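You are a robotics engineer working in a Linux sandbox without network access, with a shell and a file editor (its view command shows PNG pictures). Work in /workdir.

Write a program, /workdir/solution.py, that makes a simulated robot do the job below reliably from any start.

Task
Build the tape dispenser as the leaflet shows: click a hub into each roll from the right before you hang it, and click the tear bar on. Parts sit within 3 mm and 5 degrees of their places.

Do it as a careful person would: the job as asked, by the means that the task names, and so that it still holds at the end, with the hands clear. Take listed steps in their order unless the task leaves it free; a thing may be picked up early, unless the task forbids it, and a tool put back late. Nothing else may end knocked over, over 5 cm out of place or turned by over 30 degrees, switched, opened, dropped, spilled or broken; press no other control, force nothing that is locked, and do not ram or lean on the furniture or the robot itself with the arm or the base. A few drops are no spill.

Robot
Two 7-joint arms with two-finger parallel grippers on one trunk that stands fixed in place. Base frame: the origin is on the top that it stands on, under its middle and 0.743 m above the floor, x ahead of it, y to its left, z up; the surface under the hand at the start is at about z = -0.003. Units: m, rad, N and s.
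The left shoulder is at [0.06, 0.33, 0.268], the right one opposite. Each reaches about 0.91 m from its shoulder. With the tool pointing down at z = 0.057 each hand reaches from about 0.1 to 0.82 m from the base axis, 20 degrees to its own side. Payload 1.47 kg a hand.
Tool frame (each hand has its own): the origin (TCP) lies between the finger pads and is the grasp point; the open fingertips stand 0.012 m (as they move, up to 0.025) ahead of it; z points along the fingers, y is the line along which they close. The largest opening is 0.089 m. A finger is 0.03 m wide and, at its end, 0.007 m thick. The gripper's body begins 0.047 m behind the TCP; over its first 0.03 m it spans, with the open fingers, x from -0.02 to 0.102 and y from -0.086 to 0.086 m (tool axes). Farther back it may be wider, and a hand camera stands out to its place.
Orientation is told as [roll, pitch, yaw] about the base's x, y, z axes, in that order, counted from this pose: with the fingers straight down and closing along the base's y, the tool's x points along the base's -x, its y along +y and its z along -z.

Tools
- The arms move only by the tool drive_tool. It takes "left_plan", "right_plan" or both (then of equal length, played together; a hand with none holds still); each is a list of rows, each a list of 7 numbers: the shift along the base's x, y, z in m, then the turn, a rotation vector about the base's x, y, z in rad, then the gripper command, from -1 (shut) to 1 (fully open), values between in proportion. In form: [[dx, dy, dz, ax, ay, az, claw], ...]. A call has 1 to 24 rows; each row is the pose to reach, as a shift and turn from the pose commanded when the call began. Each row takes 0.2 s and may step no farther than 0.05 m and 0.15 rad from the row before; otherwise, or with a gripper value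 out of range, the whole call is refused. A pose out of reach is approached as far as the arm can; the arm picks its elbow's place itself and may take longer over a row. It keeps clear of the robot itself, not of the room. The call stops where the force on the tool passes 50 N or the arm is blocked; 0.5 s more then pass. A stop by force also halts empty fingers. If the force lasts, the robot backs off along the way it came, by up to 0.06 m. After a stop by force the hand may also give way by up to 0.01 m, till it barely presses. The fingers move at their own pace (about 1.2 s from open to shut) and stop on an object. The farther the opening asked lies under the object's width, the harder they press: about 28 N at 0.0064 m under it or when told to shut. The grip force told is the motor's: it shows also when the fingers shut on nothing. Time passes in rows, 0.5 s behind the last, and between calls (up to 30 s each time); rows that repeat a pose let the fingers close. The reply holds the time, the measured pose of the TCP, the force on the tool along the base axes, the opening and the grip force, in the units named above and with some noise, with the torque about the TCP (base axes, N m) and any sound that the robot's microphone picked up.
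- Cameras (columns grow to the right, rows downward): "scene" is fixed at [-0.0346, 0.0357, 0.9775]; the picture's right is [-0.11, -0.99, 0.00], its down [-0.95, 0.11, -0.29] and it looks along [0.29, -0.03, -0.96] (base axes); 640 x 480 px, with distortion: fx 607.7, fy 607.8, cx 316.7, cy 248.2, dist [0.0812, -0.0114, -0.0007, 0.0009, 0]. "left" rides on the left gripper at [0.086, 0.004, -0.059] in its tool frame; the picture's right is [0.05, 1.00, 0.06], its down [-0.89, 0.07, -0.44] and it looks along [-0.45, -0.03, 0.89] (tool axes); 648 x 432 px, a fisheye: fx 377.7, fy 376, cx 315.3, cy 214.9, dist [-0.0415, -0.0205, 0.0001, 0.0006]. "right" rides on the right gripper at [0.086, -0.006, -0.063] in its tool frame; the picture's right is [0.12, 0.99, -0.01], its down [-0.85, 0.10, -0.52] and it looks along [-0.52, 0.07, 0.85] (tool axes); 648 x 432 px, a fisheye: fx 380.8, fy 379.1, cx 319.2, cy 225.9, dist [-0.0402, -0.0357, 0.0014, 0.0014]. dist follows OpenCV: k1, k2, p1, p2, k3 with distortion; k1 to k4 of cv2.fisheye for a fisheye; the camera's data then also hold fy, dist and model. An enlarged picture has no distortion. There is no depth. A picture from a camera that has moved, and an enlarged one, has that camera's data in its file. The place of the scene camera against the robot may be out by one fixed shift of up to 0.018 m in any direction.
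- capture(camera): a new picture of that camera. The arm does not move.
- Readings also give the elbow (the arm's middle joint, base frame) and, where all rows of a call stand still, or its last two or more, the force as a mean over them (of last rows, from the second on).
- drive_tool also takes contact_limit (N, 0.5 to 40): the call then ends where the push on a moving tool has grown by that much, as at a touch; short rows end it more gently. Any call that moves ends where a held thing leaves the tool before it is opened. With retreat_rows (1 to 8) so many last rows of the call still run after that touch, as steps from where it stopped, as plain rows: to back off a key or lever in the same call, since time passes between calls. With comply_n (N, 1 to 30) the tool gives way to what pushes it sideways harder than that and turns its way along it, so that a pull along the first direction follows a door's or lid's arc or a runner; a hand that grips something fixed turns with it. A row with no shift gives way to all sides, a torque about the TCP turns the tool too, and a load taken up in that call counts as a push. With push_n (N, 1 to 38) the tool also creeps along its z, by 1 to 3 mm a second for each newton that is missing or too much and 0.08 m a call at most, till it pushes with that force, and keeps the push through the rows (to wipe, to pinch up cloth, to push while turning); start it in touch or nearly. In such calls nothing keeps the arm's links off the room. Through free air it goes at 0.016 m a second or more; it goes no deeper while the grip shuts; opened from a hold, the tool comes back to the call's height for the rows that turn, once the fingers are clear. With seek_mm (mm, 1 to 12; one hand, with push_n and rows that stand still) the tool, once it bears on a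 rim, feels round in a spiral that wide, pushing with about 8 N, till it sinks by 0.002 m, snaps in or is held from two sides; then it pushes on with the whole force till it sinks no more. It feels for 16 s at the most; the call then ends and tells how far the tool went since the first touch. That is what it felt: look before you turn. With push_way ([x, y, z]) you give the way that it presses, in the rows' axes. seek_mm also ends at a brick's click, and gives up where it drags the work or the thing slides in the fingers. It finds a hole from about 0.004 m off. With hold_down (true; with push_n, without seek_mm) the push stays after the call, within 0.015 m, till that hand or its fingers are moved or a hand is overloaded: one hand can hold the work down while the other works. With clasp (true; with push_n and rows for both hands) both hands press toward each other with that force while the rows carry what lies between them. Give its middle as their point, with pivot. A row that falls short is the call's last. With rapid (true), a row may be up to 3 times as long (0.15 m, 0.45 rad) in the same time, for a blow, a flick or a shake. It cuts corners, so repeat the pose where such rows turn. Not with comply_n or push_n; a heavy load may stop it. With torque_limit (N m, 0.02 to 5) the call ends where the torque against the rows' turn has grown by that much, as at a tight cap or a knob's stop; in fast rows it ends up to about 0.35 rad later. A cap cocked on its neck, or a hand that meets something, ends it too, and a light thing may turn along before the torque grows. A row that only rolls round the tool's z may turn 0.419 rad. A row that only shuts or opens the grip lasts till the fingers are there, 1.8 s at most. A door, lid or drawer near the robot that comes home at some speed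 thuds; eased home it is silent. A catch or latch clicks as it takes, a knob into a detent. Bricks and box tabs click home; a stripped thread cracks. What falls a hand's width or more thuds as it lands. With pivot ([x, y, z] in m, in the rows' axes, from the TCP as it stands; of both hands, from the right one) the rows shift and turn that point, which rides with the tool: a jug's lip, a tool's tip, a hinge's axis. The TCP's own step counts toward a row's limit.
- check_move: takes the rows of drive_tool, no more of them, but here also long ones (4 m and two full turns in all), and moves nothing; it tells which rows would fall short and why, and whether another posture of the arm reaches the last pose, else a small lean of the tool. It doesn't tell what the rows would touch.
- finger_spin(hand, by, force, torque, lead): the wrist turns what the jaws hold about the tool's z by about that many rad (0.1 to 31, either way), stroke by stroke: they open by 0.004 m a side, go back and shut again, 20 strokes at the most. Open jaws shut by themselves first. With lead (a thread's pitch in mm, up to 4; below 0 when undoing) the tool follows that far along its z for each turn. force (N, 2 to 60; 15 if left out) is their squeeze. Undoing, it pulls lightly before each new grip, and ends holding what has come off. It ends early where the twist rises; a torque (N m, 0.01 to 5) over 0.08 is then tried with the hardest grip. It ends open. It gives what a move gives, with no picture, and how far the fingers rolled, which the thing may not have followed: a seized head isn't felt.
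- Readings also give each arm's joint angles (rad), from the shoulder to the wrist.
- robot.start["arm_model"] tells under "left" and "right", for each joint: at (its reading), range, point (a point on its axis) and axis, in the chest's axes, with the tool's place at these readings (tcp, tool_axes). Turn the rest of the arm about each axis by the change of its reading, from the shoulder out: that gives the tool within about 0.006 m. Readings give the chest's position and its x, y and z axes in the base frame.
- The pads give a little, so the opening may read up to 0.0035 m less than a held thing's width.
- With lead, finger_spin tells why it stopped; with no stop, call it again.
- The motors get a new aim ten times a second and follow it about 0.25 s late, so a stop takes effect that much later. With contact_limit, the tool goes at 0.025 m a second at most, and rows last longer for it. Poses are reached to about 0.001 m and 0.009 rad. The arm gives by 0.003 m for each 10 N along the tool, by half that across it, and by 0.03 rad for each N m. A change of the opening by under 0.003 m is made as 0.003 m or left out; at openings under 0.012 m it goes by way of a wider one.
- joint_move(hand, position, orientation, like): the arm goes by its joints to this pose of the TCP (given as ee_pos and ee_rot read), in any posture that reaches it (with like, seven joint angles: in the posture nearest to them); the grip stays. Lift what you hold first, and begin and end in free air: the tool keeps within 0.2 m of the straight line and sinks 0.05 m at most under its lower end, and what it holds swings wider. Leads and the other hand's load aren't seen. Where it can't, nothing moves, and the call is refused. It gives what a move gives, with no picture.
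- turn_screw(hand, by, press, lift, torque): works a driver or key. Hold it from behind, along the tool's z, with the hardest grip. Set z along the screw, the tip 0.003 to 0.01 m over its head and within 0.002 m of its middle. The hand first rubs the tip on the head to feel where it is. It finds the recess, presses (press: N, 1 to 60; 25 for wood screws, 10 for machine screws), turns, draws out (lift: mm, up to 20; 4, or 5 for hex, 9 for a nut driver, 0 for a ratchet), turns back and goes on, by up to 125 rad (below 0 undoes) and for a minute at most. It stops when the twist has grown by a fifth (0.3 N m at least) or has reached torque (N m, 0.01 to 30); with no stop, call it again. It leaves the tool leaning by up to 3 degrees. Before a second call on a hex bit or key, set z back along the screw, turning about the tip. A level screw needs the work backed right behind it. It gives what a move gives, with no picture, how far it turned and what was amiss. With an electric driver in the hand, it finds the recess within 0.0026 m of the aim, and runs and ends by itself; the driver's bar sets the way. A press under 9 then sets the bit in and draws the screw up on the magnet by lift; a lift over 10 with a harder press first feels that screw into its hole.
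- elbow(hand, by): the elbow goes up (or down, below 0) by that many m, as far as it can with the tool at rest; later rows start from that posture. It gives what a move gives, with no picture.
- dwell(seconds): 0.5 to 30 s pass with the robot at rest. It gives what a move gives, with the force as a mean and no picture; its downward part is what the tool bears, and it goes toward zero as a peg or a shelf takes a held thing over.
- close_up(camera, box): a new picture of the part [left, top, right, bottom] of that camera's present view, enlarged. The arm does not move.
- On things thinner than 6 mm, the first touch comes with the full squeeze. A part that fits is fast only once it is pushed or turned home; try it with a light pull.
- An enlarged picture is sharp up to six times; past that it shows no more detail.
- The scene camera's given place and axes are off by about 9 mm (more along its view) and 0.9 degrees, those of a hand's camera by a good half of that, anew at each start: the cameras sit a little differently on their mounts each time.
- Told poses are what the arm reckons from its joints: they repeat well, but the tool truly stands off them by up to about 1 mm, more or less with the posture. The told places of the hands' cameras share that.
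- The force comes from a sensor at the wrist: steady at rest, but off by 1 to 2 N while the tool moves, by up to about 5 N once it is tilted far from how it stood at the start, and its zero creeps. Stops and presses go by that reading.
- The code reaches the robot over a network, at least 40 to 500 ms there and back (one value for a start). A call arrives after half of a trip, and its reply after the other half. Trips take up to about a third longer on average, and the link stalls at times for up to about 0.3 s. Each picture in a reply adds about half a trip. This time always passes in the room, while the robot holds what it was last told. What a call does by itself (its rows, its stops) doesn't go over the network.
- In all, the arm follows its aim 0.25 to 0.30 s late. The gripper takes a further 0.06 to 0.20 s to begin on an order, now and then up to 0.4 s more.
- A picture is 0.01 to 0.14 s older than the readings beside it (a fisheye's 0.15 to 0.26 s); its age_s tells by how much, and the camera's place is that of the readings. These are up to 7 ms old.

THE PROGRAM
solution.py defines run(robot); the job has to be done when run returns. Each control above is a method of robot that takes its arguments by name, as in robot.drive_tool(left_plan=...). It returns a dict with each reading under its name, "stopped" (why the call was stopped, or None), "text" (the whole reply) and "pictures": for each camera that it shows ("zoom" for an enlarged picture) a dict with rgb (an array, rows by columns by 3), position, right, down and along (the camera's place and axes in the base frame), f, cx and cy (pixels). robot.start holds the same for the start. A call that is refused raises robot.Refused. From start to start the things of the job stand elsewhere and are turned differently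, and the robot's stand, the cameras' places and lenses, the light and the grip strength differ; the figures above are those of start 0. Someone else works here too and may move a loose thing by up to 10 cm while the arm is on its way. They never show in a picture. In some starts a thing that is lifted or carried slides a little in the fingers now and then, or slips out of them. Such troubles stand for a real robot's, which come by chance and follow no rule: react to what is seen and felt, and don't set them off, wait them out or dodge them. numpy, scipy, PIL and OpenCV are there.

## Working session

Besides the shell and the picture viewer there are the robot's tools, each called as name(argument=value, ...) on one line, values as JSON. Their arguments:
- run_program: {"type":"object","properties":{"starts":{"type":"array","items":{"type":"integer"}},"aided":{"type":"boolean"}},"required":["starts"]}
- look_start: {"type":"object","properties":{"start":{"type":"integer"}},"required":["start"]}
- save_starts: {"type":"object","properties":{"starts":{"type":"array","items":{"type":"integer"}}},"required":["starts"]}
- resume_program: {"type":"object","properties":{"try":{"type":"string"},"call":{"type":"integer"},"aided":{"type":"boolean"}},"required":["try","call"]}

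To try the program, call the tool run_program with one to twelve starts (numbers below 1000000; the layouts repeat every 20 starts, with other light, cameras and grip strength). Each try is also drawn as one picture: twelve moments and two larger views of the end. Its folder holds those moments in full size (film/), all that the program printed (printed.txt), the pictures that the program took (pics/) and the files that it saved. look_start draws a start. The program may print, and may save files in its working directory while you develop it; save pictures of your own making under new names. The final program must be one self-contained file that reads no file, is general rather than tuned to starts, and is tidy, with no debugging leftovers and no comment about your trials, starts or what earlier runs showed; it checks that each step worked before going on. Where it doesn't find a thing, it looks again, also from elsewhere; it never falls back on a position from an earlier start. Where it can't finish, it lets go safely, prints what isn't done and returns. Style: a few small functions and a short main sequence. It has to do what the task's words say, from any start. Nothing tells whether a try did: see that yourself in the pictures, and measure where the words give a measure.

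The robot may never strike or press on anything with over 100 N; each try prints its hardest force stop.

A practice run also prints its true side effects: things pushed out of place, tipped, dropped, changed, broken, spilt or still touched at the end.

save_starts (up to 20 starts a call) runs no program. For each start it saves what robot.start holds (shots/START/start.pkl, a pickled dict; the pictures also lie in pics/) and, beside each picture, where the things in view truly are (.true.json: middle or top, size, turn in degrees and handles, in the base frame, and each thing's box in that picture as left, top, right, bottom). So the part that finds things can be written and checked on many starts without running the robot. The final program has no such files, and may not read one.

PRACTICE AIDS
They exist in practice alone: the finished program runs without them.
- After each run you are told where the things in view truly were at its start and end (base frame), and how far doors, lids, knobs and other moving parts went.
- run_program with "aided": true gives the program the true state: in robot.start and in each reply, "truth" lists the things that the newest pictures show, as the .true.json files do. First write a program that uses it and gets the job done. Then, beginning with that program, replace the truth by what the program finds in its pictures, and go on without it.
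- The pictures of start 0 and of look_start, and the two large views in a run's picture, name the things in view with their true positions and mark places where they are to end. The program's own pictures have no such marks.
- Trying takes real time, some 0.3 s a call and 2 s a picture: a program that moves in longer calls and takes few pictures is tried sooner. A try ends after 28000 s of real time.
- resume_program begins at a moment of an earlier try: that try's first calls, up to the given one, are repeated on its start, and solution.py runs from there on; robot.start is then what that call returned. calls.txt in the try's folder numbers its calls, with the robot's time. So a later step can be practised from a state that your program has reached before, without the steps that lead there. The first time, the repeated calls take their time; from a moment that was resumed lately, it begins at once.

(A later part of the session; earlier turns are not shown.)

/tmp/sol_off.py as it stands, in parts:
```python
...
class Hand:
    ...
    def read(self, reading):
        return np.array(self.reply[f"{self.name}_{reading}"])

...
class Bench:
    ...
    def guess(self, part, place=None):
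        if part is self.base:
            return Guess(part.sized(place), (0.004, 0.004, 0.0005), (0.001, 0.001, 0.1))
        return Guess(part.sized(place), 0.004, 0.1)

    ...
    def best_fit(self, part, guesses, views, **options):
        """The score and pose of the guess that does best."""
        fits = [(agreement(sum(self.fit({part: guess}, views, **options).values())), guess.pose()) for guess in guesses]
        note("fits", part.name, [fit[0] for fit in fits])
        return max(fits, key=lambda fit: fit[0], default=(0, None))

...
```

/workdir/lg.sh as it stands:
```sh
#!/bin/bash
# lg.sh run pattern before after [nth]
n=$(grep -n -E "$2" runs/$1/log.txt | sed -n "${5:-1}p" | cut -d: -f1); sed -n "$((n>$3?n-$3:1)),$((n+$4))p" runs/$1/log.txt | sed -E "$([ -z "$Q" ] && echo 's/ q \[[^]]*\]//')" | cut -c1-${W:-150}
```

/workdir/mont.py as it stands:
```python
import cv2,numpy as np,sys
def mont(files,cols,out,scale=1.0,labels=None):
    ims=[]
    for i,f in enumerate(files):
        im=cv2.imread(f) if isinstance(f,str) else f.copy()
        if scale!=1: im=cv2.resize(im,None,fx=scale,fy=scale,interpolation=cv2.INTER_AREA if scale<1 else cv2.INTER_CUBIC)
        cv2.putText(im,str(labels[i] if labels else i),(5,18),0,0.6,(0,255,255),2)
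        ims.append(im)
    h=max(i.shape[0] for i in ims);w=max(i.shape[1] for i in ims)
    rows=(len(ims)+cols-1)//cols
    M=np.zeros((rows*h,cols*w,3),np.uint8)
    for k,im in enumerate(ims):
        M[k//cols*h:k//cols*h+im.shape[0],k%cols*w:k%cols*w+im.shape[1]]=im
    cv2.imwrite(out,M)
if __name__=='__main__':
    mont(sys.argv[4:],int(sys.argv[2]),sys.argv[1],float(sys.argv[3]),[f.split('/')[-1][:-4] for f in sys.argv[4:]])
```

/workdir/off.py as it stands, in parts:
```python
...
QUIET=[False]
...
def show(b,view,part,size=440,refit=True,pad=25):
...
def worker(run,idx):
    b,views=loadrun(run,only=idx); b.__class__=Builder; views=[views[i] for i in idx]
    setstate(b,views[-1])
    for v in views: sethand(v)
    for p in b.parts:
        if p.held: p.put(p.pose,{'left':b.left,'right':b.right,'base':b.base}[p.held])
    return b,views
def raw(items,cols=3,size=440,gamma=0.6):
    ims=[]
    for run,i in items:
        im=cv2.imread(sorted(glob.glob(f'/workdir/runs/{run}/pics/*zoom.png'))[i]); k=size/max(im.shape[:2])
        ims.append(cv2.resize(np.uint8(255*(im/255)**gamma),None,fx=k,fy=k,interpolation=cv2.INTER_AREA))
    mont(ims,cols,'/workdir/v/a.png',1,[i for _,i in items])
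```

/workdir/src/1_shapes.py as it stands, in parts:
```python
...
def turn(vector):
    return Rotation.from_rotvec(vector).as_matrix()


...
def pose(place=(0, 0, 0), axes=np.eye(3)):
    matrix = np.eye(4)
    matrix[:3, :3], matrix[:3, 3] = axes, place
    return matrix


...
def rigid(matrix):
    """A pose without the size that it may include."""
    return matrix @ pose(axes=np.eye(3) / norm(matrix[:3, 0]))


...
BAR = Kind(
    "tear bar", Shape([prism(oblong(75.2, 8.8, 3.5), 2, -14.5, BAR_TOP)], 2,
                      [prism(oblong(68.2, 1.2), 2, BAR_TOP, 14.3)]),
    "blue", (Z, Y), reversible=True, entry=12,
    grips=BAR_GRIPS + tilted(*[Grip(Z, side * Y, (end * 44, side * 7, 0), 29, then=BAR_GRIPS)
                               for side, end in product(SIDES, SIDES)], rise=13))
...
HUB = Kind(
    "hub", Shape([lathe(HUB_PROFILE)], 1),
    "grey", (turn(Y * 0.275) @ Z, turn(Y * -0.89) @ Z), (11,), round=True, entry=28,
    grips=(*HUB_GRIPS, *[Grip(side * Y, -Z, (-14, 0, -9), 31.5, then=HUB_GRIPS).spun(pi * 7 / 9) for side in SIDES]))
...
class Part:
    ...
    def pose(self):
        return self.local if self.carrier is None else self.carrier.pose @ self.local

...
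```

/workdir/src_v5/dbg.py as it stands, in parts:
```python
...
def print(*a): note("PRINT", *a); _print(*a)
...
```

run_program(starts=[100,102,105,107,110,117])

```text
start 100: the program ran to its end; ended at 1319 s after 645 calls; force stops 0; side effects: td hub0 was dropped, not set down; picture: runs/033_start100/film.png
truly, at the start (base frame, m): tape dispenser base middle [0.278, -0.043, 0.021], turned 19.0 degrees; side plate middle [0.371, 0.329, 0.04], turned 88.0 degrees; side plate middle [0.36, 0.26, 0.04], turned 96.0 degrees; side plate middle [0.367, 0.231, 0.04], turned 88.0 degrees; side plate middle [0.367, 0.167, 0.04], turned 88.0 degrees; guide roller middle [0.279, 0.259, 0.019], turned 178.0 degrees; silver reflective tape roll middle [0.356, -0.219, 0.042], turned 7.0 degrees; yellow reflective tape roll middle [0.243, -0.232, 0.042], turned 7.0 degrees; tear bar middle [0.231, 0.257, 0.017], turned 84.0 degrees; tape hub middle [0.368, -0.321, 0.029], turned -173.0 degrees; tape hub middle [0.255, -0.334, 0.029], turned 7.0 degrees; reflective tape tray middle [0.306, -0.279, 0.015], turned -83.0 degrees; tape dispenser leaflet middle [0.561, -0.001, 0.13], turned -91.0 degrees; dispenser parts tray middle [0.304, 0.258, 0.01], turned -92.0 degrees
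truly, at the end (base frame, m): tape dispenser base middle [0.278, -0.043, 0.021], turned 19.0 degrees; side plate middle [0.246, -0.015, 0.041], turned 19.0 degrees; side plate middle [0.287, 0.0, 0.041], turned 19.0 degrees; side plate middle [0.326, 0.013, 0.041], turned -161.0 degrees; side plate middle [0.207, -0.028, 0.041], turned -161.0 degrees; guide roller middle [0.288, -0.072, 0.036], turned 109.0 degrees; silver reflective tape roll middle [0.224, -0.022, 0.064], turned -71.0 degrees; yellow reflective tape roll middle [0.243, -0.232, 0.042], turned 7.0 degrees; tear bar middle [0.302, -0.111, 0.029], turned 19.0 degrees; tape hub middle [0.298, -0.155, 0.015], turned 96.0 degrees; tape hub middle [0.226, -0.021, 0.064], turned 109.0 degrees; reflective tape tray middle [0.306, -0.279, 0.015], turned -83.0 degrees; dispenser parts tray middle [0.303, 0.258, 0.01], turned -92.0 degrees; tape dispenser leaflet middle [0.561, -0.001, 0.13], turned -91.0 degrees; small orange t-shirt middle [0.307, 0.559, 0.032], its own corners (two of the hem, then the upper outer ends) [[0.223, 0.548, 0.003], [0.292, 0.563, 0.002], [0.347, 0.453, 0.002], [0.253, 0.635, 0.002]], the middle of its top edge [0.382, 0.529, 0.006], 20% lying open
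DROP roller [295. -72.  78.]
Setback: the left hand did not arrive: the held thing left the tool.
DROP roll [299.  99. 212.]
Setback: the left hand did not arrive: the held thing left the tool.
DROP hub [ 326. -212.  219.]
Setback: the right hand did not arrive: the held thing left the tool.
Setback: the hub does not click in from this side.
Setback: the hub does not go into its place.
Setback: something is in the way of the hub.
Setback: something is in the way of the hub.
Setback: something is in the way of the hub.
Setback: something is in the way of the hub.
Setback: something is in the way of the hub.
Setback: something is in the way of the hub.
Setback: something is in the way of the hub.
Setback: something is in the way of the hub.
Not done: hub of the yellow roll, yellow roll
real 1643 cpu 182

start 102: the program ran to its end; ended at 708 s after 351 calls; force stops 0; side effects: none; picture: runs/033_start102/film.png
truly, at the start (base frame, m): tape dispenser base middle [0.31, -0.039, 0.024], turned 101.0 degrees; side plate middle [0.4, 0.265, 0.043], turned 89.0 degrees; side plate middle [0.399, 0.215, 0.043], turned 89.0 degrees; side plate middle [0.402, 0.184, 0.043], turned 100.0 degrees; side plate middle [0.403, 0.133, 0.043], turned 74.0 degrees; guide roller middle [0.308, 0.192, 0.022], turned -1.0 degrees; silver reflective tape roll middle [0.361, -0.255, 0.046], turned 174.0 degrees; yellow reflective tape roll middle [0.245, -0.243, 0.046], turned 174.0 degrees; tear bar middle [0.257, 0.159, 0.015], turned 82.0 degrees; tape hub middle [0.348, -0.36, 0.033], turned 174.0 degrees; tape hub middle [0.233, -0.347, 0.033], turned 174.0 degrees; tape dispenser leaflet middle [0.56, -0.086, 0.132], turned -93.0 degrees; dispenser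 parts tray middle [0.333, 0.191, 0.013], turned -91.0 degrees; reflective tape tray middle [0.296, -0.304, 0.018], turned -96.0 degrees
truly, at the end (base frame, m): tape dispenser base middle [0.31, -0.039, 0.024], turned 101.0 degrees; side plate middle [0.285, -0.11, 0.044], turned 101.0 degrees; side plate middle [0.261, 0.016, 0.044], turned 101.0 degrees; side plate middle [0.269, -0.025, 0.044], turned 100.0 degrees; side plate middle [0.277, -0.068, 0.044], turned 101.0 degrees; guide roller middle [0.342, -0.033, 0.04], turned -169.0 degrees; silver reflective tape roll middle [0.361, -0.255, 0.046], turned 174.0 degrees; yellow reflective tape roll middle [0.245, -0.243, 0.046], turned 174.0 degrees; tear bar middle [0.149, 0.086, 0.014], turned -108.0 degrees; tape hub middle [0.348, -0.36, 0.033], turned 174.0 degrees; tape hub middle [0.233, -0.347, 0.033], turned 174.0 degrees; reflective tape tray middle [0.296, -0.304, 0.018], turned -96.0 degrees; dispenser parts tray middle [0.333, 0.191, 0.013], turned -91.0 degrees; small orange t-shirt middle [0.331, 0.529, 0.035], its own corners (two of the hem, then the upper outer ends) [[0.248, 0.52, 0.006], [0.317, 0.533, 0.005], [0.369, 0.422, 0.004], [0.28, 0.607, 0.004]], the middle of its top edge [0.406, 0.497, 0.008], 20% lying open; ironing tub middle [0.415, 0.511, 0.037], turned -94.0 degrees; tape dispenser leaflet middle [0.56, -0.086, 0.132], turned -93.0 degrees
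DROP bar [317. -16. 234.]
Setback: the left hand did not arrive: the held thing left the tool.
Setback: the tear bar is not where it was.
Setback: the tear bar does not go into its place.
Setback: the tear bar does not go into its place.
Setback: the tear bar does not go into its place.
Setback: the tear bar does not go into its place.
Setback: the tear bar does not go into its place.
Setback: the tear bar is not in the hand as it should be.
Not done: tear bar, hub of the silver roll, silver roll, hub of the yellow roll, yellow roll
real 918 cpu 123

start 105: the program ran to its end; ended at 1141 s after 597 calls; force stops 0; side effects: none; picture: runs/033_start105/film.png
truly, at the start (base frame, m): tape dispenser base middle [0.355, -0.066, 0.016], turned 104.0 degrees; side plate middle [0.387, 0.277, 0.034], turned 78.0 degrees; side plate middle [0.395, 0.244, 0.034], turned 77.0 degrees; side plate middle [0.385, 0.198, 0.034], turned 77.0 degrees; side plate middle [0.374, 0.153, 0.034], turned 77.0 degrees; guide roller middle [0.307, 0.239, 0.014], turned -13.0 degrees; silver reflective tape roll middle [0.449, -0.216, 0.037], turned 8.0 degrees; yellow reflective tape roll middle [0.342, -0.23, 0.037], turned 8.0 degrees; tear bar middle [0.265, 0.255, 0.013], turned 80.0 degrees; tape hub middle [0.463, -0.313, 0.025], turned 8.0 degrees; tape hub middle [0.356, -0.327, 0.025], turned 8.0 degrees; dispenser parts tray middle [0.33, 0.234, 0.006], turned -103.0 degrees; tape dispenser leaflet middle [0.623, -0.011, 0.126], turned -79.0 degrees; reflective tape tray middle [0.403, -0.274, 0.011], turned -82.0 degrees
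truly, at the end (base frame, m): tape dispenser base middle [0.355, -0.066, 0.016], turned 104.0 degrees; side plate middle [0.326, -0.095, 0.035], turned -76.0 degrees; side plate middle [0.306, -0.017, 0.035], turned 105.0 degrees; side plate middle [0.336, -0.133, 0.035], turned 105.0 degrees; side plate middle [0.315, -0.055, 0.035], turned -75.0 degrees; guide roller middle [0.383, -0.057, 0.031], turned 14.0 degrees; silver reflective tape roll middle [0.331, -0.116, 0.057], turned -166.0 degrees; yellow reflective tape roll middle [0.311, -0.038, 0.057], turned -166.0 degrees; tear bar middle [0.421, -0.049, 0.024], turned -75.0 degrees; tape hub middle [0.33, -0.114, 0.057], turned -165.0 degrees; tape hub middle [0.311, -0.036, 0.057], turned 14.0 degrees; dispenser parts tray middle [0.33, 0.234, 0.006], turned -103.0 degrees; reflective tape tray middle [0.403, -0.274, 0.011], turned -82.0 degrees; tape dispenser leaflet middle [0.623, -0.011, 0.126], turned -79.0 degrees; ironing tub middle [0.336, 0.547, 0.032], turned -82.0 degrees; small orange t-shirt middle [0.251, 0.547, 0.029], its own corners (two of the hem, then the upper outer ends) [[0.171, 0.52, 0.0], [0.236, 0.548, -0.001], [0.31, 0.45, -0.001], [0.183, 0.611, -0.001]], the middle of its top edge [0.33, 0.531, 0.003], 20% lying open
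DROP roller [388. -57.  68.]
Setback: the left hand did not arrive: the held thing left the tool.
DROP bar [419. -42.  68.]
Setback: the left hand did not arrive: the held thing left the tool.
DROP roll [436.   4. 185.]
Setback: the left hand did not arrive: the held thing left the tool.
Setback: the hub is not in the hand as it should be.
Setback: the yellow roll has slid in the fingers.
The tape dispenser is built.
real 1490 cpu 176

start 107: the program ran to its end; ended at 1173 s after 655 calls; force stops 0; side effects: none; picture: runs/033_start107/film.png
truly, at the start (base frame, m): tape dispenser base middle [0.271, -0.007, 0.021], turned 148.0 degrees; side plate middle [0.462, 0.283, 0.041], turned 78.0 degrees; side plate middle [0.45, 0.255, 0.041], turned 65.0 degrees; side plate middle [0.441, 0.182, 0.041], turned 78.0 degrees; side plate middle [0.429, 0.16, 0.041], turned 75.0 degrees; guide roller middle [0.356, 0.226, 0.019], turned 168.0 degrees; silver reflective tape roll middle [0.354, -0.219, 0.043], turned -5.0 degrees; yellow reflective tape roll middle [0.235, -0.209, 0.043], turned -5.0 degrees; tear bar middle [0.294, 0.211, 0.011], turned -113.0 degrees; tape hub middle [0.345, -0.327, 0.03], turned -5.0 degrees; tape hub middle [0.227, -0.317, 0.03], turned 175.0 degrees; tape dispenser leaflet middle [0.574, -0.063, 0.129], turned -100.0 degrees; dispenser parts tray middle [0.381, 0.221, 0.009], turned -102.0 degrees; reflective tape tray middle [0.29, -0.27, 0.014], turned -95.0 degrees
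truly, at the end (base frame, m): tape dispenser base middle [0.271, -0.007, 0.021], turned 148.0 degrees; side plate middle [0.306, -0.075, 0.042], turned 148.0 degrees; side plate middle [0.27, -0.052, 0.042], turned -32.0 degrees; side plate middle [0.195, -0.006, 0.042], turned 148.0 degrees; side plate middle [0.231, -0.029, 0.042], turned 148.0 degrees; guide roller middle [0.289, 0.02, 0.037], turned -122.0 degrees; silver reflective tape roll middle [0.291, -0.064, 0.066], turned 58.0 degrees; yellow reflective tape roll middle [0.215, -0.018, 0.066], turned -123.0 degrees; tear bar middle [0.311, 0.057, 0.029], turned -32.0 degrees; tape hub middle [0.288, -0.063, 0.066], turned 58.0 degrees; tape hub middle [0.213, -0.017, 0.066], turned -122.0 degrees; dispenser parts tray middle [0.381, 0.221, 0.009], turned -102.0 degrees; reflective tape tray middle [0.291, -0.27, 0.014], turned -95.0 degrees; tape dispenser leaflet middle [0.574, -0.063, 0.129], turned -100.0 degrees; ironing tub middle [0.506, 0.527, 0.038], turned -102.0 degrees; small orange t-shirt middle [0.426, 0.556, 0.031], its own corners (two of the hem, then the upper outer ends) [[0.342, 0.558, 0.003], [0.412, 0.562, 0.002], [0.449, 0.445, 0.001], [0.385, 0.64, 0.001]], the middle of its top edge [0.496, 0.514, 0.005], 20% lying open
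DROP roller [290.  24.  64.]
Setback: the left hand did not arrive: the held thing left the tool.
Setback: the guide roller is not in the hand as it should be.
Setback: the tear bar is not where it was.
Setback: the right hand did not arrive: stopped in row 5 (right hand): the held thing left the tool; the commanded pose is now the measured one.
DROP hub [ 338. -206.  213.]
Setback: the right hand did not arrive: the held thing left the tool.
DROP roll [290. 220. 215.]
Setback: the left hand did not arrive: the held thing left the tool.
Setback: the hub does not click in from this side.
The tape dispenser is built.
real 1548 cpu 195

start 110: the program ran to its end; ended at 1214 s after 651 calls; force stops 0; side effects: none; picture: runs/033_start110/film.png
truly, at the start (base frame, m): tape dispenser base middle [0.256, -0.089, 0.015], turned -72.0 degrees; side plate middle [0.414, 0.231, 0.034], turned 91.0 degrees; side plate middle [0.403, 0.182, 0.034], turned 82.0 degrees; side plate middle [0.406, 0.096, 0.034], turned 87.0 degrees; side plate middle [0.392, 0.069, 0.034], turned 83.0 degrees; guide roller middle [0.314, 0.152, 0.013], turned 173.0 degrees; yellow reflective tape roll middle [0.242, -0.309, 0.037], turned 2.0 degrees; silver reflective tape roll middle [0.355, -0.306, 0.037], turned 2.0 degrees; tear bar middle [0.262, 0.166, 0.012], turned 94.0 degrees; tape hub middle [0.359, -0.408, 0.024], turned 2.0 degrees; tape hub middle [0.246, -0.411, 0.024], turned 2.0 degrees; reflective tape tray middle [0.301, -0.361, 0.01], turned -88.0 degrees; tape dispenser leaflet middle [0.583, -0.044, 0.125], turned -94.0 degrees; dispenser parts tray middle [0.339, 0.149, 0.005], turned -97.0 degrees
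truly, at the end (base frame, m): tape dispenser base middle [0.256, -0.089, 0.015], turned -72.0 degrees; side plate middle [0.272, -0.018, 0.035], turned 108.0 degrees; side plate middle [0.31, -0.138, 0.035], turned 108.0 degrees; side plate middle [0.284, -0.058, 0.035], turned 108.0 degrees; side plate middle [0.297, -0.099, 0.035], turned -72.0 degrees; guide roller middle [0.226, -0.099, 0.031], turned 18.0 degrees; yellow reflective tape roll middle [0.278, -0.035, 0.058], turned -163.0 degrees; silver reflective tape roll middle [0.303, -0.116, 0.058], turned -160.0 degrees; tear bar middle [0.188, -0.111, 0.024], turned 108.0 degrees; tape hub middle [0.304, -0.119, 0.058], turned -162.0 degrees; tape hub middle [0.278, -0.038, 0.058], turned -163.0 degrees; dispenser parts tray middle [0.34, 0.15, 0.005], turned -97.0 degrees; reflective tape tray middle [0.301, -0.361, 0.01], turned -88.0 degrees; tape dispenser leaflet middle [0.583, -0.044, 0.125], turned -94.0 degrees; small orange t-shirt middle [0.308, 0.476, 0.028], its own corners (two of the hem, then the upper outer ends) [[0.225, 0.465, -0.001], [0.293, 0.48, -0.002], [0.349, 0.37, -0.003], [0.253, 0.552, -0.003]], the middle of its top edge [0.383, 0.447, 0.001], 20% lying open; ironing tub middle [0.391, 0.461, 0.035], turned -92.0 degrees
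DROP plate [271. -20.  71.]
Setback: the left hand did not arrive: the held thing left the tool.
Setback: the side plate is not in the hand as it should be.
DROP roll [318.  41. 217.]
Setback: the left hand did not arrive: the held thing left the tool.
Setback: something is in the way of the yellow roll.
Setback: the yellow roll is not between the fingers.
DROP hub [ 349. -353.  179.]
Setback: the right hand did not arrive: the held thing left the tool.
Setback: the hub does not click in from this side.
Setback: the yellow roll has slid in the fingers.
The tape dispenser is built.
real 1552 cpu 184

start 117: the program ran to its end; ended at 1286 s after 675 calls; force stops 0; side effects: none; picture: runs/033_start117/film.png
truly, at the start (base frame, m): tape dispenser base middle [0.216, 0.017, 0.015], turned 83.0 degrees; side plate middle [0.45, 0.326, 0.034], turned -95.0 degrees; side plate middle [0.449, 0.257, 0.034], turned 71.0 degrees; side plate middle [0.44, 0.229, 0.034], turned 84.0 degrees; side plate middle [0.435, 0.208, 0.034], turned 85.0 degrees; guide roller middle [0.355, 0.262, 0.013], turned -6.0 degrees; silver reflective tape roll middle [0.347, -0.203, 0.036], turned 173.0 degrees; yellow reflective tape roll middle [0.233, -0.189, 0.036], turned -7.0 degrees; tear bar middle [0.288, 0.273, 0.012], turned 78.0 degrees; tape hub middle [0.334, -0.305, 0.024], turned -7.0 degrees; tape hub middle [0.222, -0.292, 0.024], turned -7.0 degrees; tape dispenser leaflet middle [0.586, -0.127, 0.124], turned -98.0 degrees; reflective tape tray middle [0.284, -0.249, 0.009], turned -97.0 degrees; dispenser parts tray middle [0.379, 0.259, 0.004], turned -96.0 degrees
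truly, at the end (base frame, m): tape dispenser base middle [0.216, 0.017, 0.015], turned 83.0 degrees; side plate middle [0.172, -0.042, 0.035], turned -97.0 degrees; side plate middle [0.176, 0.001, 0.035], turned 83.0 degrees; side plate middle [0.182, 0.043, 0.035], turned 83.0 degrees; side plate middle [0.187, 0.083, 0.035], turned -97.0 degrees; guide roller middle [0.247, 0.014, 0.031], turned -7.0 degrees; silver reflective tape roll middle [0.174, -0.021, 0.058], turned 174.0 degrees; yellow reflective tape roll middle [0.184, 0.06, 0.058], turned -7.0 degrees; tear bar middle [0.287, 0.008, 0.023], turned 83.0 degrees; tape hub middle [0.174, -0.023, 0.058], turned -6.0 degrees; tape hub middle [0.184, 0.062, 0.058], turned -7.0 degrees; reflective tape tray middle [0.284, -0.249, 0.009], turned -97.0 degrees; dispenser parts tray middle [0.379, 0.259, 0.004], turned -96.0 degrees; tape dispenser leaflet middle [0.586, -0.127, 0.124], turned -98.0 degrees; small orange t-shirt middle [0.421, 0.569, 0.027], its own corners (two of the hem, then the upper outer ends) [[0.337, 0.569, -0.002], [0.407, 0.575, -0.003], [0.446, 0.458, -0.003], [0.378, 0.652, -0.003]], the middle of its top edge [0.491, 0.529, 0.001], 20% lying open
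DROP plate [171. -40. 197.]
Setback: the left hand did not arrive: the held thing left the tool.
DROP roller [252.  14. 156.]
Setback: the left hand did not arrive: the held thing left the tool.
DROP roll+ [177. -20. 132.]
Setback: the left hand did not arrive: the held thing left the tool.
Setback: no silver roll is to be found.
Setback: the silver roll does not go into its place.
Setback: the silver roll does not go into its place.
The tape dispenser is built.
real 1723 cpu 311
```

```bash
cd /workdir && awk '/PRINT DROP/{f=1} f' runs/033_start102/log.txt | grep -E "PRINT|found|hold|SHORT|SOUGHT|^off|  view" | cut -c1-140 | head -64
```

```text
PRINT DROP bar [317 -16 234]
PRINT Setback: the left hand did not arrive: the held thing left the tool.
  view 60 left
  view 61 left
  view 62 left
found tear bar [0.319 -0.043 0.037] [0.185 0.975 0.121]
  view 63 right
PRINT Setback: the tear bar is not where it was.
  view 64 right
  view 65 right
  view 66 right
found tear bar [0.314 -0.035 0.042] [-0.32 0.944 0.086]
  view 67 left
  view 68 left
  view 69 left
  view 70 right
hold tear bar 0.549 0.618 [0.928 1.72 0.209] [0.008 0.021 0.004] [43.5 1.72 32.1]
  view 71 left
  view 72 right
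hold tear bar 0.517 0.497 [0.162 0.176 -0.756] [-0.037 -0.004 -0.003] [0.645 0.176 12.3]
off [1.27 2.12 93.4] [0.025 -0.007 0.01]
  view 73 left
  view 74 right
hold tear bar 0.507 0.507 [-0.11 -0.252 -0.346] [-0.002 0.004 -0] [0.642 -0.121 11.7]
off [1.21 -0.025 0.22] [-0.004 -0.006 -0.002]
SHORT tear bar [-0.367 -0.664 17.9]
SOUGHT tear bar [0.29 -1.52 17.7] {}
SOUGHT tear bar [-1.63 -5.26 13] {'seek_mm': 3.5}
PRINT Setback: the tear bar does not go into its place.
  view 75 left
  view 76 right
hold tear bar 0.52 0.52 [-0.351 -0.202 -0.405] [0.025 -0.011 0.002] [0.315 -0.376 11.3]
off [1.84 1.53 92.5] [-0.016 0.011 -0.006]
  view 77 left
  view 78 right
hold tear bar 0.62 0.624 [0.767 0.028 -0.769] [-0.034 0.004 0.004] [0.879 -0.086 10.8]
off [-0.108 0.343 0.318] [0.046 -0.002 -0.003]
SHORT tear bar [-0.144 0.992 18]
SOUGHT tear bar [-0.094 0.737 17.9] {}
SOUGHT tear bar [2.11 4.03 12.9] {'seek_mm': 3.5}
PRINT Setback: the tear bar does not go into its place.
  view 79 left
  view 80 right
hold tear bar 0.549 0.559 [-0.331 -0.369 -0.883] [0.046 0.033 -0.007] [0.352 -0.352 10.2]
off [0.635 3.74 91.7] [-0.047 -0.032 0.006]
  view 81 left
  view 82 right
hold tear bar 0.559 0.559 [0.363 -0.004 -0.951] [-0.043 0.008 0.008] [0.49 -0.093 9.83]
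off [-0.107 0.414 0.602] [0.037 -0.014 -0.009]
SHORT tear bar [0.864 -0.379 18.6]
SOUGHT tear bar [1.46 -1.53 18.3] {}
SOUGHT tear bar [0.795 -6.04 12.8] {'seek_mm': 3.5}
PRINT Setback: the tear bar does not go into its place.
  view 83 left
  view 84 right
hold tear bar 0.473 0.529 [-0.379 -0.502 -0.87] [0.05 0.019 -0.005] [0.01 -0.549 9.14]
off [4.67 3.21 93.5] [-0.045 -0.028 0.011]
  view 85 left
  view 86 right
hold tear bar 0.53 0.53 [0.226 0.248 -0.939] [-0.045 0.007 0.009] [0.192 0.102 9.43]
off [-0.045 -0.429 0.844] [0.043 -0.011 -0.009]
SHORT tear bar [-0.267 0.139 18]
SOUGHT tear bar [-0.6 0.066 18] {}
SOUGHT tear bar [1.35 4.04 13.1] {'seek_mm': 3.5}
```

```bash
cd /workdir && rm -f v/a.png && python3 -c "
from off import *
raw([('033_start102',i) for i in (66,68,69,70,73,74)],3,430)"; grep -A9 -E "view (62|66|67|68) " runs/033_start102/log.txt | grep -E "view|confirm" | cut -c1-130
```

```text
  view 62 left
confirm tear bar [0.292 0.691 0.633] [162 201 200] [-0.487 0.616 1.21 -131.5 -64.3 14]
confirm tear bar [0.197 0.804 0.729] [177 222 213] [-2.52 1.86 8.35 -94.2 -202.2 0.425]
confirm tear bar [0.471 0.659 0.704] [224 232 235] [-0.345 1.05 16.2 -76.9 -306.2 -3.72]
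confirm tear bar [0.317 0.467 0.387] [164 138 140] [5.08 2.39 -2.18 541.4 156.3 -6.09]
confirm tear bar [0.34 0.546 0.56] [177 169 172] [-0.199 -0.803 1.67 127 -20.9 -28.3]
  view 66 right
confirm tear bar [0.705 0.657 0.67] [260 244 244] [-1.04 -0.693 2.3 19.2 -59.3 -4.97]
confirm tear bar [0.709 0.708 0.709] [261 255 256] [-2.63 -2.74 18.9 42.8 -277.2 -50.3]
confirm tear bar [0.244 0.571 0.693] [234 205 212] [-0.037 -0.102 1.18 143.2 68.8 15.9]
confirm tear bar [0.282 0.415 0.501] [325 324 323] [2.38 -0.516 9.95 6.86 23.3 1.94]
confirm tear bar [0.348 0.302 0.323] [242 242 241] [-1 -0.32 1.49 59.5 99.9 17.4]
confirm tear bar [0.863 0.712 0.702] [261 259 259] [-3.95 -0.662 6.86 13.3 -19.7 -2.17]
confirm tear bar [0.148 0.515 0.571] [222 189 185] [1.65 -1.67 2.27 -404.9 -48.7 -105.1]
confirm tear bar [0.587 0.463 0.743] [256 260 252] [3.42 0.325 0.779 115.9 -34.3 25.9]
  view 67 left
confirm tear bar [0.262] [173] [-1.24 0.441 -1.17 212.9 37.2 77.8]
confirm tear bar [0.619] [190] [-2.03 -1.62 5.88 -104.9 -34.5 -29.6]
confirm tear bar [0.47] [169] [-0.54 0.131 -2.49 243.2 111 53.7]
confirm tear bar [0.102] [163] [-3.53 1.28 -2.34 31.4 34.8 7.33]
confirm tear bar [0.346] [194] [1.48 -0.404 1.63 -122.7 -16.2 -42]
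  view 68 left
confirm tear bar [0.566 0.726] [187 248] [-1.73 0.664 2.21 16.6 11.1 1.31]
```

View /workdir/v/a.png

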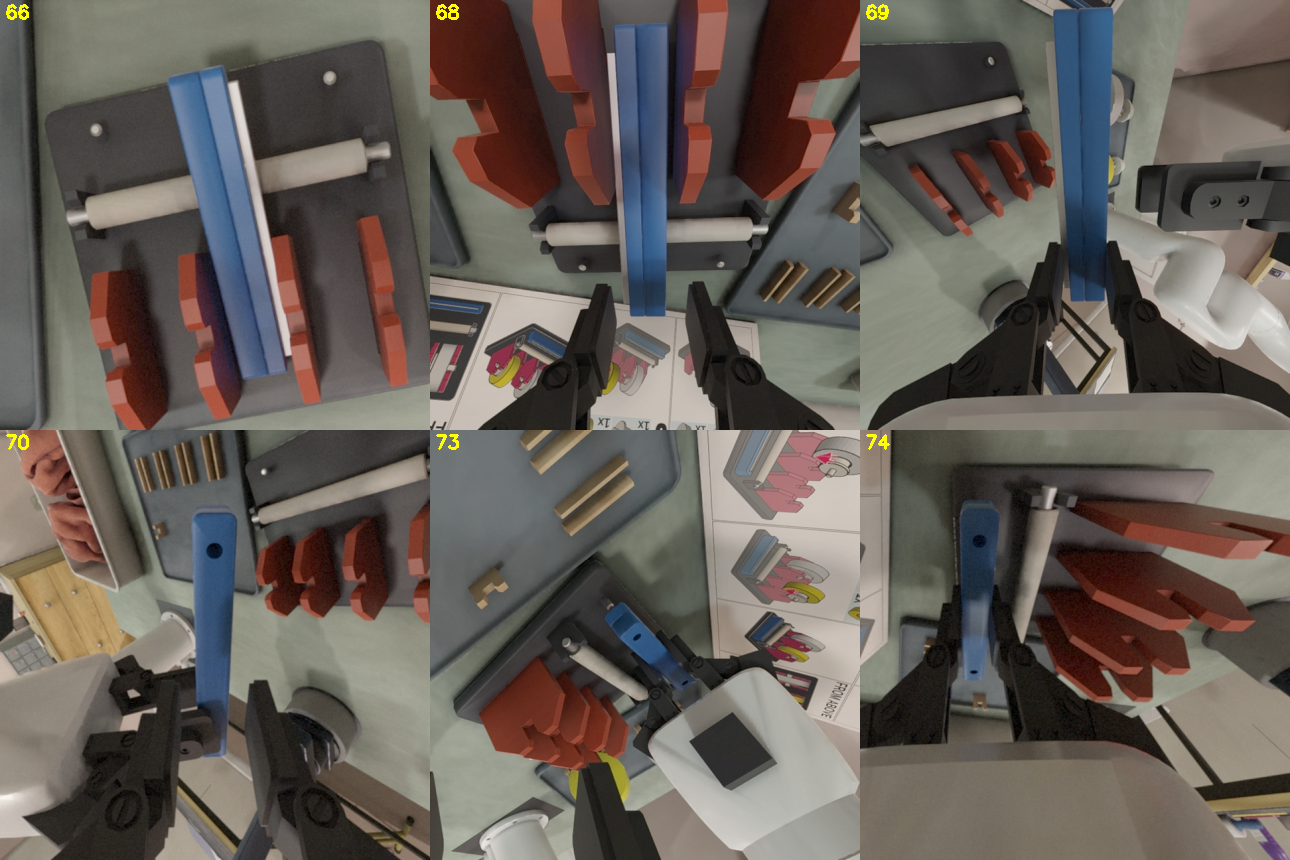

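```bash
cd /workdir && cat > t16.py <<'EOF'
from off import *
QUIET[0]=True
F=pose((0,0,-0.0053),turn(pi*X))
def both(run,idx,after):
    b,views=worker(run,idx+[after]); views=views[:-1]
    bar=[p for p in b.parts if p.kind is BAR][0]
    if bar.carrier is not None:
        b,views=worker(run,idx); bar=[p for p in b.parts if p.kind is BAR][0]
    s,p=b.best_fit(bar,[b.guess(bar)],views)
    s2,p2=b.best_fit(bar,[b.guess(bar,rigid(p)@F)],views)
    print(run,idx,bar.carrier and bar.carrier.name,round(s,2),round(s2,2))
both('033_start102',[60,61,62],63);both('033_start102',[64,65,66],67);both('033_start102',[67,68],68);both('033_start102',[69,70],70);both('033_start102',[73,74],74)
import re
for r in sorted(glob.glob('runs/03[123]*')):
    L=open(r+'/log.txt').read().splitlines(); vs=[]; done=set()
    for l in L:
        if l.startswith('  view'): vs.append(int(l.split()[1]))
        if l.startswith('hold tear bar') and 'h' not in done: done.add('h'); both(r[5:],vs[-2:],vs[-1])
        if re.match(r'confirm tear bar \[\S+ \S+\] ',l) and 'c' not in done and len(vs)>30: done.add('c'); both(r[5:],vs[-1:],vs[-1])
EOF
python3 t16.py | paste - - | cut -c1-120; awk '/PRINT DROP hub/{f=1} f' runs/033_start100/log.txt | grep -E "PRINT|found|hold|SHORT|SOUGHT|^off|CLICK|  view" | cut -c1-120 | head -60
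```

```text
033_start102 [60, 61, 62] None 0.66 0.66	033_start102 [64, 65, 66] None 0.65 0.79
033_start102 [67, 68] None 0.67 0.93	033_start102 [69, 70] left 0.55 0.9
033_start102 [73, 74] right 0.46 0.76	031_start32 [58] None 0.88 0.58
031_start32 [60, 61] left 0.93 0.88	031_start34 [68] None 0.86 0.89
031_start34 [70, 71] left 0.78 0.62	031_start35 [58] None 0.8 0.92
031_start35 [60, 61] left 0.69 0.49	031_start38 [70] None 0.82 0.79
031_start38 [72, 73] left 0.79 0.71	031_start41 [60] None 0.71 0.8
031_start41 [62, 63] left 0.59 0.75	031_start69 [62] None 0.78 0.91
031_start69 [64, 65] left 0.79 0.71	032_start28 [60] None 0.88 0.89
032_start28 [62, 63] left 0.72 0.58	032_start31 [58] None 0.64 0.9
032_start31 [60, 61] left 0.83 0.77	032_start33 [73] None 0.8 0.89
032_start33 [75, 76] left 0.77 0.64	032_start39 [58] None 0.92 0.6
032_start39 [60, 61] left 0.89 0.61	032_start44 [60] None 0.77 0.9
032_start44 [62, 63] left 0.9 0.7	033_start100 [65] None 0.79 0.92
033_start100 [67, 68] left 0.88 0.8	033_start102 [58] None 0.75 0.55
033_start102 [69, 70] left 0.55 0.9	033_start105 [65] None 0.83 0.92
033_start105 [67, 68] left 0.56 0.83	033_start107 [70] None 0.51 0.46
033_start107 [77, 78] left 0.64 0.49	033_start110 [70] None 0.56 0.84
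033_start110 [72, 73] left 0.53 0.6	033_start117 [70] None 0.69 0.79
033_start117 [72, 73] left 0.79 0.74	
PRINT DROP hub [326 -212 219]
PRINT Setback: the right hand did not arrive: the held thing left the tool.
  view 84 right
  view 85 right
  view 86 right
  view 87 right
found hub [0.298 -0.154 0.016] [0.479 -0.027 0.878]
  view 88 right
  view 89 right
  view 90 left
  view 91 right
hold silver roll 0.941 0.946 [0.425 -0.111 -0.848] [-0.068 0.012 0.01] [-1.12 -0.111 4.3]
hold hub 0.839 0.59 [0.333 -0.377 0.366] [0.024 0.006 0.007] [-20.9 -0.377 14.6]
off [-8.35 -0.534 0.424] [0.006 -0.022 -0.006]
  view 92 left
  view 93 right
hold silver roll 0.943 0.943 [0.077 0.114 -1.5] [-0.027 -0.005 0.001] [-1.01 -0.112 4.47]
hold hub 0.843 0.834 [-0.036 -0.341 -0.094] [0.02 0.001 -0.002] [-20.7 -0.664 14.7]
off [0.158 -0.024 -0.109] [0.002 0.006 0.012]
SHORT hub [-2.16 -0.277 -0.532]
CLICK False 38.2 26.8
PRINT Setback: the hub does not click in from this side.
  view 94 left
  view 95 right
hold silver roll 0.92 0.515 [-1.01 -0.198 -0.981] [0.018 -0.035 -0.01] [-1.79 -0.223 4.65]
hold hub 0.463 0.312 [-0.653 -0.099 -1.14] [0.02 -0.034 0.04] [-29.1 0.469 13.3]
off [-7.3 -5.53 2.05] [0.006 0.012 -0.068]
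  view 96 left
  view 97 right
hold silver roll 0.889 0.911 [0.098 0.418 0.113] [-0.068 0.002 -0.001] [-1.64 -0.151 4.7]
hold hub 0.409 0.503 [-2.46 3.64 1.26] [-0.004 0.021 -0.146] [-31.4 4.17 14.6]
off [2.2 -0.855 -1.58] [-0.01 -0.022 0.154]
  view 98 left
  view 99 right
hold silver roll 0.917 0.94 [-0.681 0.487 0.044] [-0.066 -0.002 -0] [-1.9 -0.129 4.73]
hold hub 0.489 0.323 [-0.434 -0.326 0.12] [-0.015 0.001 -0.003] [-32.1 4.09 15]
off [0.656 -1.3 -0.413] [-0 -0 0.008]
SHORT hub [13.3 0.17 1.14]
SOUGHT hub [13 -0.281 1.41] {}
SOUGHT hub [12.8 -0.966 2.24] {'seek_mm': 3.5}
PRINT Setback: the hub does not go into its place.
  view 100 left
  view 101 left
  view 102 left
found hub [0.298 -0.154 0.018] [0.514 0.036 0.857]
  view 103 left
found yellow roll [0.242 -0.23 0.045] [0.004 -0.005 1]
  view 104 left
  view 105 right
hold silver roll 0.866 0.913 [0.048 0.443 -0.608] [-0.065 -0.01 -0.019] [-1.74 0.054 4.11]
hold hub 0.502 0.332 [-0.494 -0.036 0.831] [0.039 0.014 -0.002] [-32.6 4.13 15.9]
off [-6.36 1.47 -3.59] [0.012 -0.011 -0.002]
  view 106 left
  view 107 right
hold silver roll 0.867 0.911 [0.793 0.048 -0.607] [-0.066 -0.009 -0.019] [-1.28 0.134 4]
hold hub 0.476 0.359 [0.85 0.154 -1.04] [-0.001 -0.019 0.008] [-32.3 4.25 15.5]
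off [-1.94 0.068 1.06] [0.005 0.022 -0.012]
SHORT hub [13 -0.217 0.11]
SOUGHT hub [13.1 -0.219 0.234] {}
SOUGHT hub [-8.44 3.57 -2.63] {'seek_mm': 3.5}
```

```bash
cd /workdir && W=140 ./lg.sh 033_start100 "in the way of the hub" 14 1 1; grep -A1 -B3 "in the way of the hub" runs/033_start100/log.txt | grep contact_limit | sed -E 's/ q \[[^]]*\]//' | cut -c1-110; grep -B12 "in the way of the hub" runs/033_start100/log.txt | grep "  view" | tr -d '\n'
```

```text
STEP hub of the yellow roll
chose 15.1 left [0.317 -0.154 0.024] [-0 0.539 0] 0.001
  #511 l 1039.5 [222.7 -21.6 144.5] [-0.003 0.016 0.33] F [0.4, -0.3, 0.2] w 40.8 
chose 2.26 right [0.24 -0.36 0.218] [0.565 -0.121 0] 2.16
  #512 r 1043.4 [240.4 -359.8 217.4] [-0.438 -0.389 2.25] F [-0.6, 0.5, 0.2] w 88.7 
  #513 l 1046.4 [338.3 -93.4 160.9] [0.002 0.538 0.002] F [-0.1, 0.8, 1.0] w 40.5 
  view 114 left
confirm hub [0.923] [283] [1.29 -0.965 -1.47 61.6 -42.4 -24.4]
  #515 l 1048.7 [337.1 -154.5 58.1] [0.01 0.499 0.016] F [0.0, 0.9, 0.7] w 40.5 
  view 115 left
confirm hub [0.925 0.957] [283 268] [-0.071 0.231 0.226 58.1 -0.336 -32.7]
  #517 l 1050.4 [334 -154.2 52.4] [0.007 0.494 0.014] F [0.0, 0.8, 0.9] w 40.8 
  #518 l 1053.1 [321.5 -154.8 31.3] [0 0.49 0.012] F [0.1, 1.9, 2.1] w 40.5 {'contact_limit': 6} stopped in row 10 (left hand): the force on
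  #519 l 1054.8 [337.6 -154.3 59.3] [0.007 0.496 0.016] F [-0.1, 0.9, 1.0] w 40.5 
PRINT Setback: something is in the way of the hub.
  #520 l 1056.6 [370.3 -154 121.2] [0.006 0.496 0.016] F [0.0, 0.5, 0.9] w 40.5 
  #518 l 1053.1 [321.5 -154.8 31.3] [0 0.49 0.012] F [0.1, 1.9, 2.1] w 40.5 {'contact_limit': 6} stopped in ro
  #528 l 1069.9 [322.4 -154.3 31.2] [0 0.494 0.009] F [0.2, 0.9, 1.4] w 40.5 {'contact_limit': 6} stopped in r
  #538 l 1086.8 [322.4 -154.6 31] [-0.007 0.495 0.007] F [0.4, 0.7, 1.7] w 40.8 {'contact_limit': 6} stopped i
  #550 l 1106 [322.5 -155.3 31.1] [-0.005 0.487 0.007] F [0.0, 1.7, 2.1] w 40.5 {'contact_limit': 6} stopped i
  #577 l 1165.3 [322.1 -154.9 31.1] [-0.003 0.492 0.005] F [0.2, 1.7, 2.5] w 40.5 {'contact_limit': 6} stopped
  #597 r 1209.6 [274.7 -154.9 65.7] [0.002 0.042 0.009] F [-1.2, 0.7, 1.7] w 52 {'contact_limit': 6} stopped i
  #616 l 1253.8 [320.8 -155.1 31.1] [-0.007 0.499 0] F [-0.4, 1.7, 2.7] w 40.5 {'contact_limit': 6} stopped in
  #636 r 1299.5 [274.4 -154.9 65.3] [0.007 0.035 0.004] F [0.8, -0.3, 1.5] w 52 {'contact_limit': 6} stopped i
  view 114 left  view 115 left  view 116 left  view 117 left  view 118 left  view 119 left  view 120 left  view 121 left  view 126 left  view 127 left  view 128 right  view 129 right  view 130 left  view 131 left  view 132 right  view 133 right
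```

```bash
cd /workdir && rm -f v/a.png && python3 -c "
from off import *
raw([('033_start100',i) for i in (114,115,129,96,97,99)],3,430)"; W=130 ./lg.sh 033_start100 "CLICK False" 3 8 1
```

```text
P 35.8 30.4
  #381 r 763.4 [350.9 -96.9 189.2] [1.32 0.396 0.342] F [-31.5, -7.7, 21.2] w 15.6 
P 38.2 30.5
CLICK False 38.2 26.8
  #382 r 764.9 [345 -98 191.1] [1.33 0.398 0.358] F [-19.2, -10.5, 13.8] w 15.6 
  #383 r 766.3 [341.7 -99.9 192] [1.33 0.394 0.362] F [-14.0, -9.1, 10.8] w 15.6 
  #384 r 767.4 [339.7 -101.8 192.9] [1.33 0.396 0.362] F [-11.2, -8.1, 9.1] w 15.6 
  #385 r 768.5 [338.2 -103 193.6] [1.33 0.395 0.361] F [-9.2, -6.0, 8.6] w 15.6 
  #386 r 769.7 [337.5 -104 194.2] [1.33 0.394 0.361] F [-8.5, -5.5, 7.7] w 15.6 
  #387 r 770.8 [336.8 -104.6 194.7] [1.33 0.394 0.361] F [-7.7, -4.5, 7.0] w 15.6 
  #388 r 772.8 [336.5 -104.5 194.3] [1.34 0.39 0.363] F [-7.1, -5.0, 7.1] w 9.5 
  #389 r 776 [294.1 -117.9 212.5] [1.34 0.391 0.365] F [-0.4, 0.1, -0.3] w 9.5 
```

View /workdir/v/a.png

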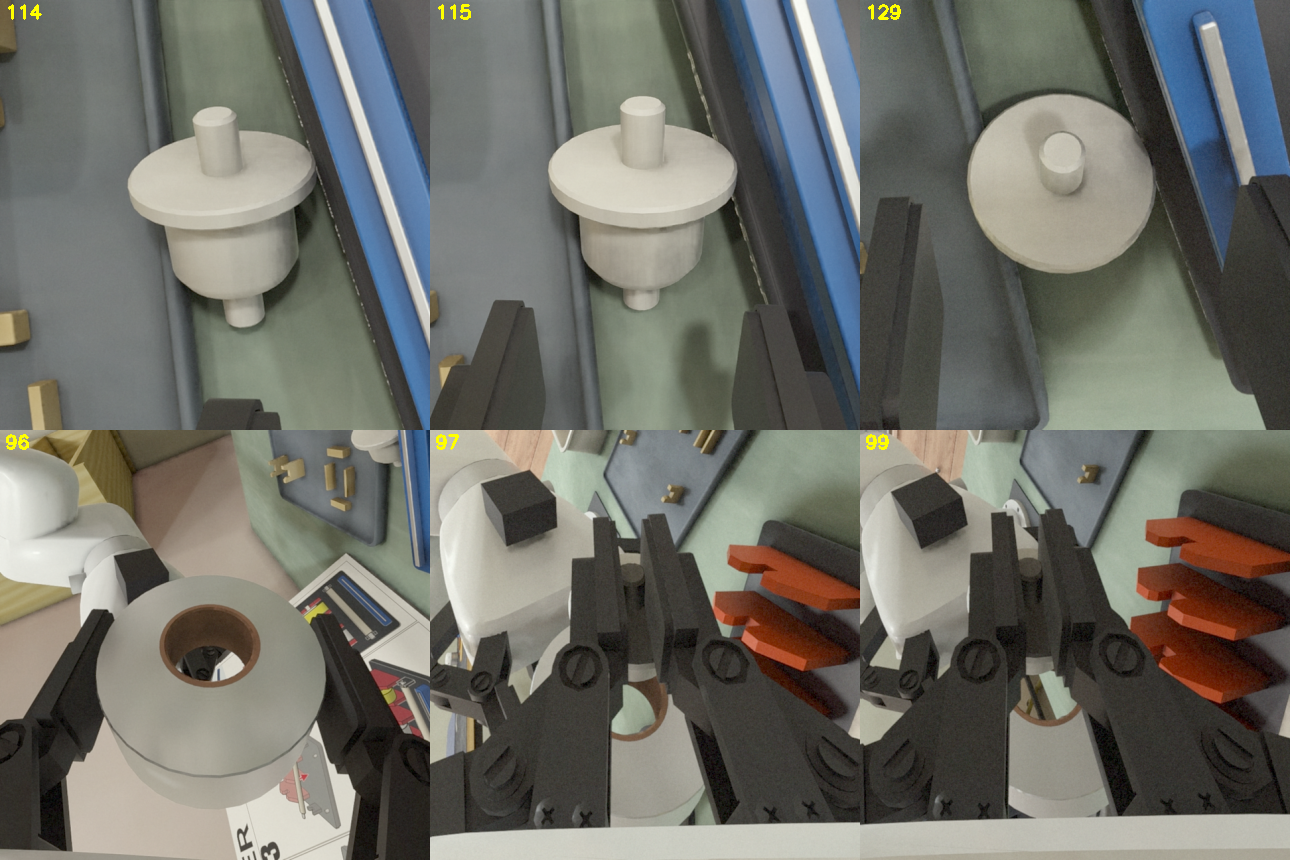

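```bash
cd /workdir && for f in $(grep -l "does not click in" runs/02[4-9]*/log.txt runs/03*/log.txt); do echo "== $f"; awk '/does not click in/{f=1;next} /^STEP/{f=0} f' $f | grep -E "PRINT|hold hub|SHORT|SOUGHT|CLICK" | head -7| cut -c1-110; done
```

```text
== runs/024_start21/log.txt
hold hub 0.322 0.464 [-8.8 -0.8 5.58] [0.029 -0.274 0.004] [-33.6 -2.95 13]
hold hub 0.352 0.683 [-2.04 2 4.48] [0.004 0.057 0.064] [-34 -0.862 16.9]
hold hub 0.669 0.499 [-0.768 0.313 0.217] [-0.023 0.007 0.003] [-33.5 -0.606 15.8]
SHORT hub [-2.09 -0.231 -0.072]
CLICK True 18.5
== runs/024_start23/log.txt
hold hub 0.288 0.479 [14 -1.93 1.22] [0.049 0.205 0.009] [33.7 0.011 14.5]
hold hub 0.558 0.552 [-3.96 -0.541 2.23] [0.027 -0.082 0.01] [30.7 -0.313 16.2]
hold hub 0.743 0.569 [-0.363 -0.041 -0.029] [0.039 0.001 0.005] [30.2 -0.318 16.6]
SHORT hub [-2.06 -0.094 -0.35]
CLICK True 23.2
== runs/031_start32/log.txt
hold hub 0.706 0.706 [0.461 0.774 -0.395] [0.001 -0.013 -0.029] [32.8 0.148 11.6]
hold hub 0.762 0.637 [-0.334 0.228 0.061] [-0.01 -0.001 0.002] [32.3 0.362 11.9]
SHORT hub [-1.63 0.086 -0.44]
CLICK True 18.1 27.7
== runs/031_start41/log.txt
hold hub 0.653 0.404 [0.856 -0.212 0.392] [-0.01 0.043 -0.013] [-29.4 0.309 13.1]
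hold hub 0.688 0.452 [0.193 -0.038 -0.037] [0 -0.001 0.004] [-30.2 -0.026 14]
SHORT hub [-1.55 -0.661 -1.25]
CLICK True 29.2 27.2
== runs/033_start100/log.txt
hold hub 0.463 0.312 [-0.653 -0.099 -1.14] [0.02 -0.034 0.04] [-29.1 0.469 13.3]
hold hub 0.409 0.503 [-2.46 3.64 1.26] [-0.004 0.021 -0.146] [-31.4 4.17 14.6]
hold hub 0.489 0.323 [-0.434 -0.326 0.12] [-0.015 0.001 -0.003] [-32.1 4.09 15]
SHORT hub [13.3 0.17 1.14]
SOUGHT hub [13 -0.281 1.41] {}
SOUGHT hub [12.8 -0.966 2.24] {'seek_mm': 3.5}
PRINT Setback: the hub does not go into its place.
== runs/033_start107/log.txt
hold hub 0.533 0.452 [-1.51 -0.398 2.28] [0.004 0.022 -0.012] [-31.4 -0.503 11.7]
hold hub 0.548 0.379 [0.306 -0.384 -0.222] [0.002 -0.003 0.006] [-31.2 -0.992 11.3]
SHORT hub [-2.04 -1.3 -0.884]
CLICK True 25.3 26.9
== runs/033_start110/log.txt
hold hub 0.42 0.3 [-0.903 -0.57 -0.589] [0.014 -0.053 0.013] [-29.4 -0.061 9.92]
hold hub 0.424 0.333 [-0.016 0.241 -0.057] [0.01 0.003 0.001] [-29.4 0.033 9.83]
SHORT hub [-1.72 -0.403 -2.11]
CLICK True 28.7 26.7
```

```bash
cd /workdir && for r in 033_start110 033_start107; do awk '/does not click in/{f=1;next} /^STEP/{f=0} f' runs/$r/log.txt | grep -E "  view" | head -4 | tr -d '\n'; echo; done; W=150 ./lg.sh 033_start105 "hub is not in the hand" 12 0 1; rm -f v/a.png; python3 -c "
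from off import *
import re
def pin(run):
    L=open(f'runs/{run}/log.txt').read().split('does not click in')[1]; return [int(x) for x in re.findall(r'  view (\d+)',L)[:4]]
ims=[]
for run in ('033_start100','033_start110','033_start107'):
    v=pin(run); b,views=worker(run,v[2:4]); hub=[p for p in b.parts if p.kind is HUB and p.carrier][0]
    ims+=[show(b,w,hub,420,False,60) for w in views]
mont(ims[0::2]+ims[1::2],3,'/workdir/v/a.png',1)"
```

```text
  view 106 left  view 107 right  view 108 left  view 109 right
  view 112 left  view 113 left  view 114 left  view 115 left
  #472 l 899.9 [326.8 52.2 205.7] [-0.876 -0.646 -0.389] F [-0.4, 0.0, -2.0] w 74.2 
  #473 l 902.1 [297.6 6.8 201.4] [-1.3 -0.393 0.007] F [-0.2, -0.1, -2.2] w 74.2 
  #474 r 903.4 [377.8 -80.1 216.9] [1.3 -0.396 -0.004] F [0.2, -0.4, -0.4] w 40 
  #475 l 905 [304.2 -60.7 184.1] [-1.3 -0.394 0.007] F [-0.3, -0.2, -2.2] w 74.2 
  view 112 left
  view 113 right
fits yellow roll [0.666]
fits yellow roll [0.845 0.799 0.267 0.536]
hold yellow roll 0.666 0.845 [3.02 0.014 1.45] [-0.038 -0.002 -0.007] [4.67 0.014 7.63]
fits hub [0.396]
fits hub [0.239 0.32 0.271 0.231]
hold hub 0.396 0.32 [-0.243 -0.045 1.61] [0.006 -0.086 0.001] [20.6 -0.045 16.2]
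PRINT Setback: the hub is not in the hand as it should be.
```

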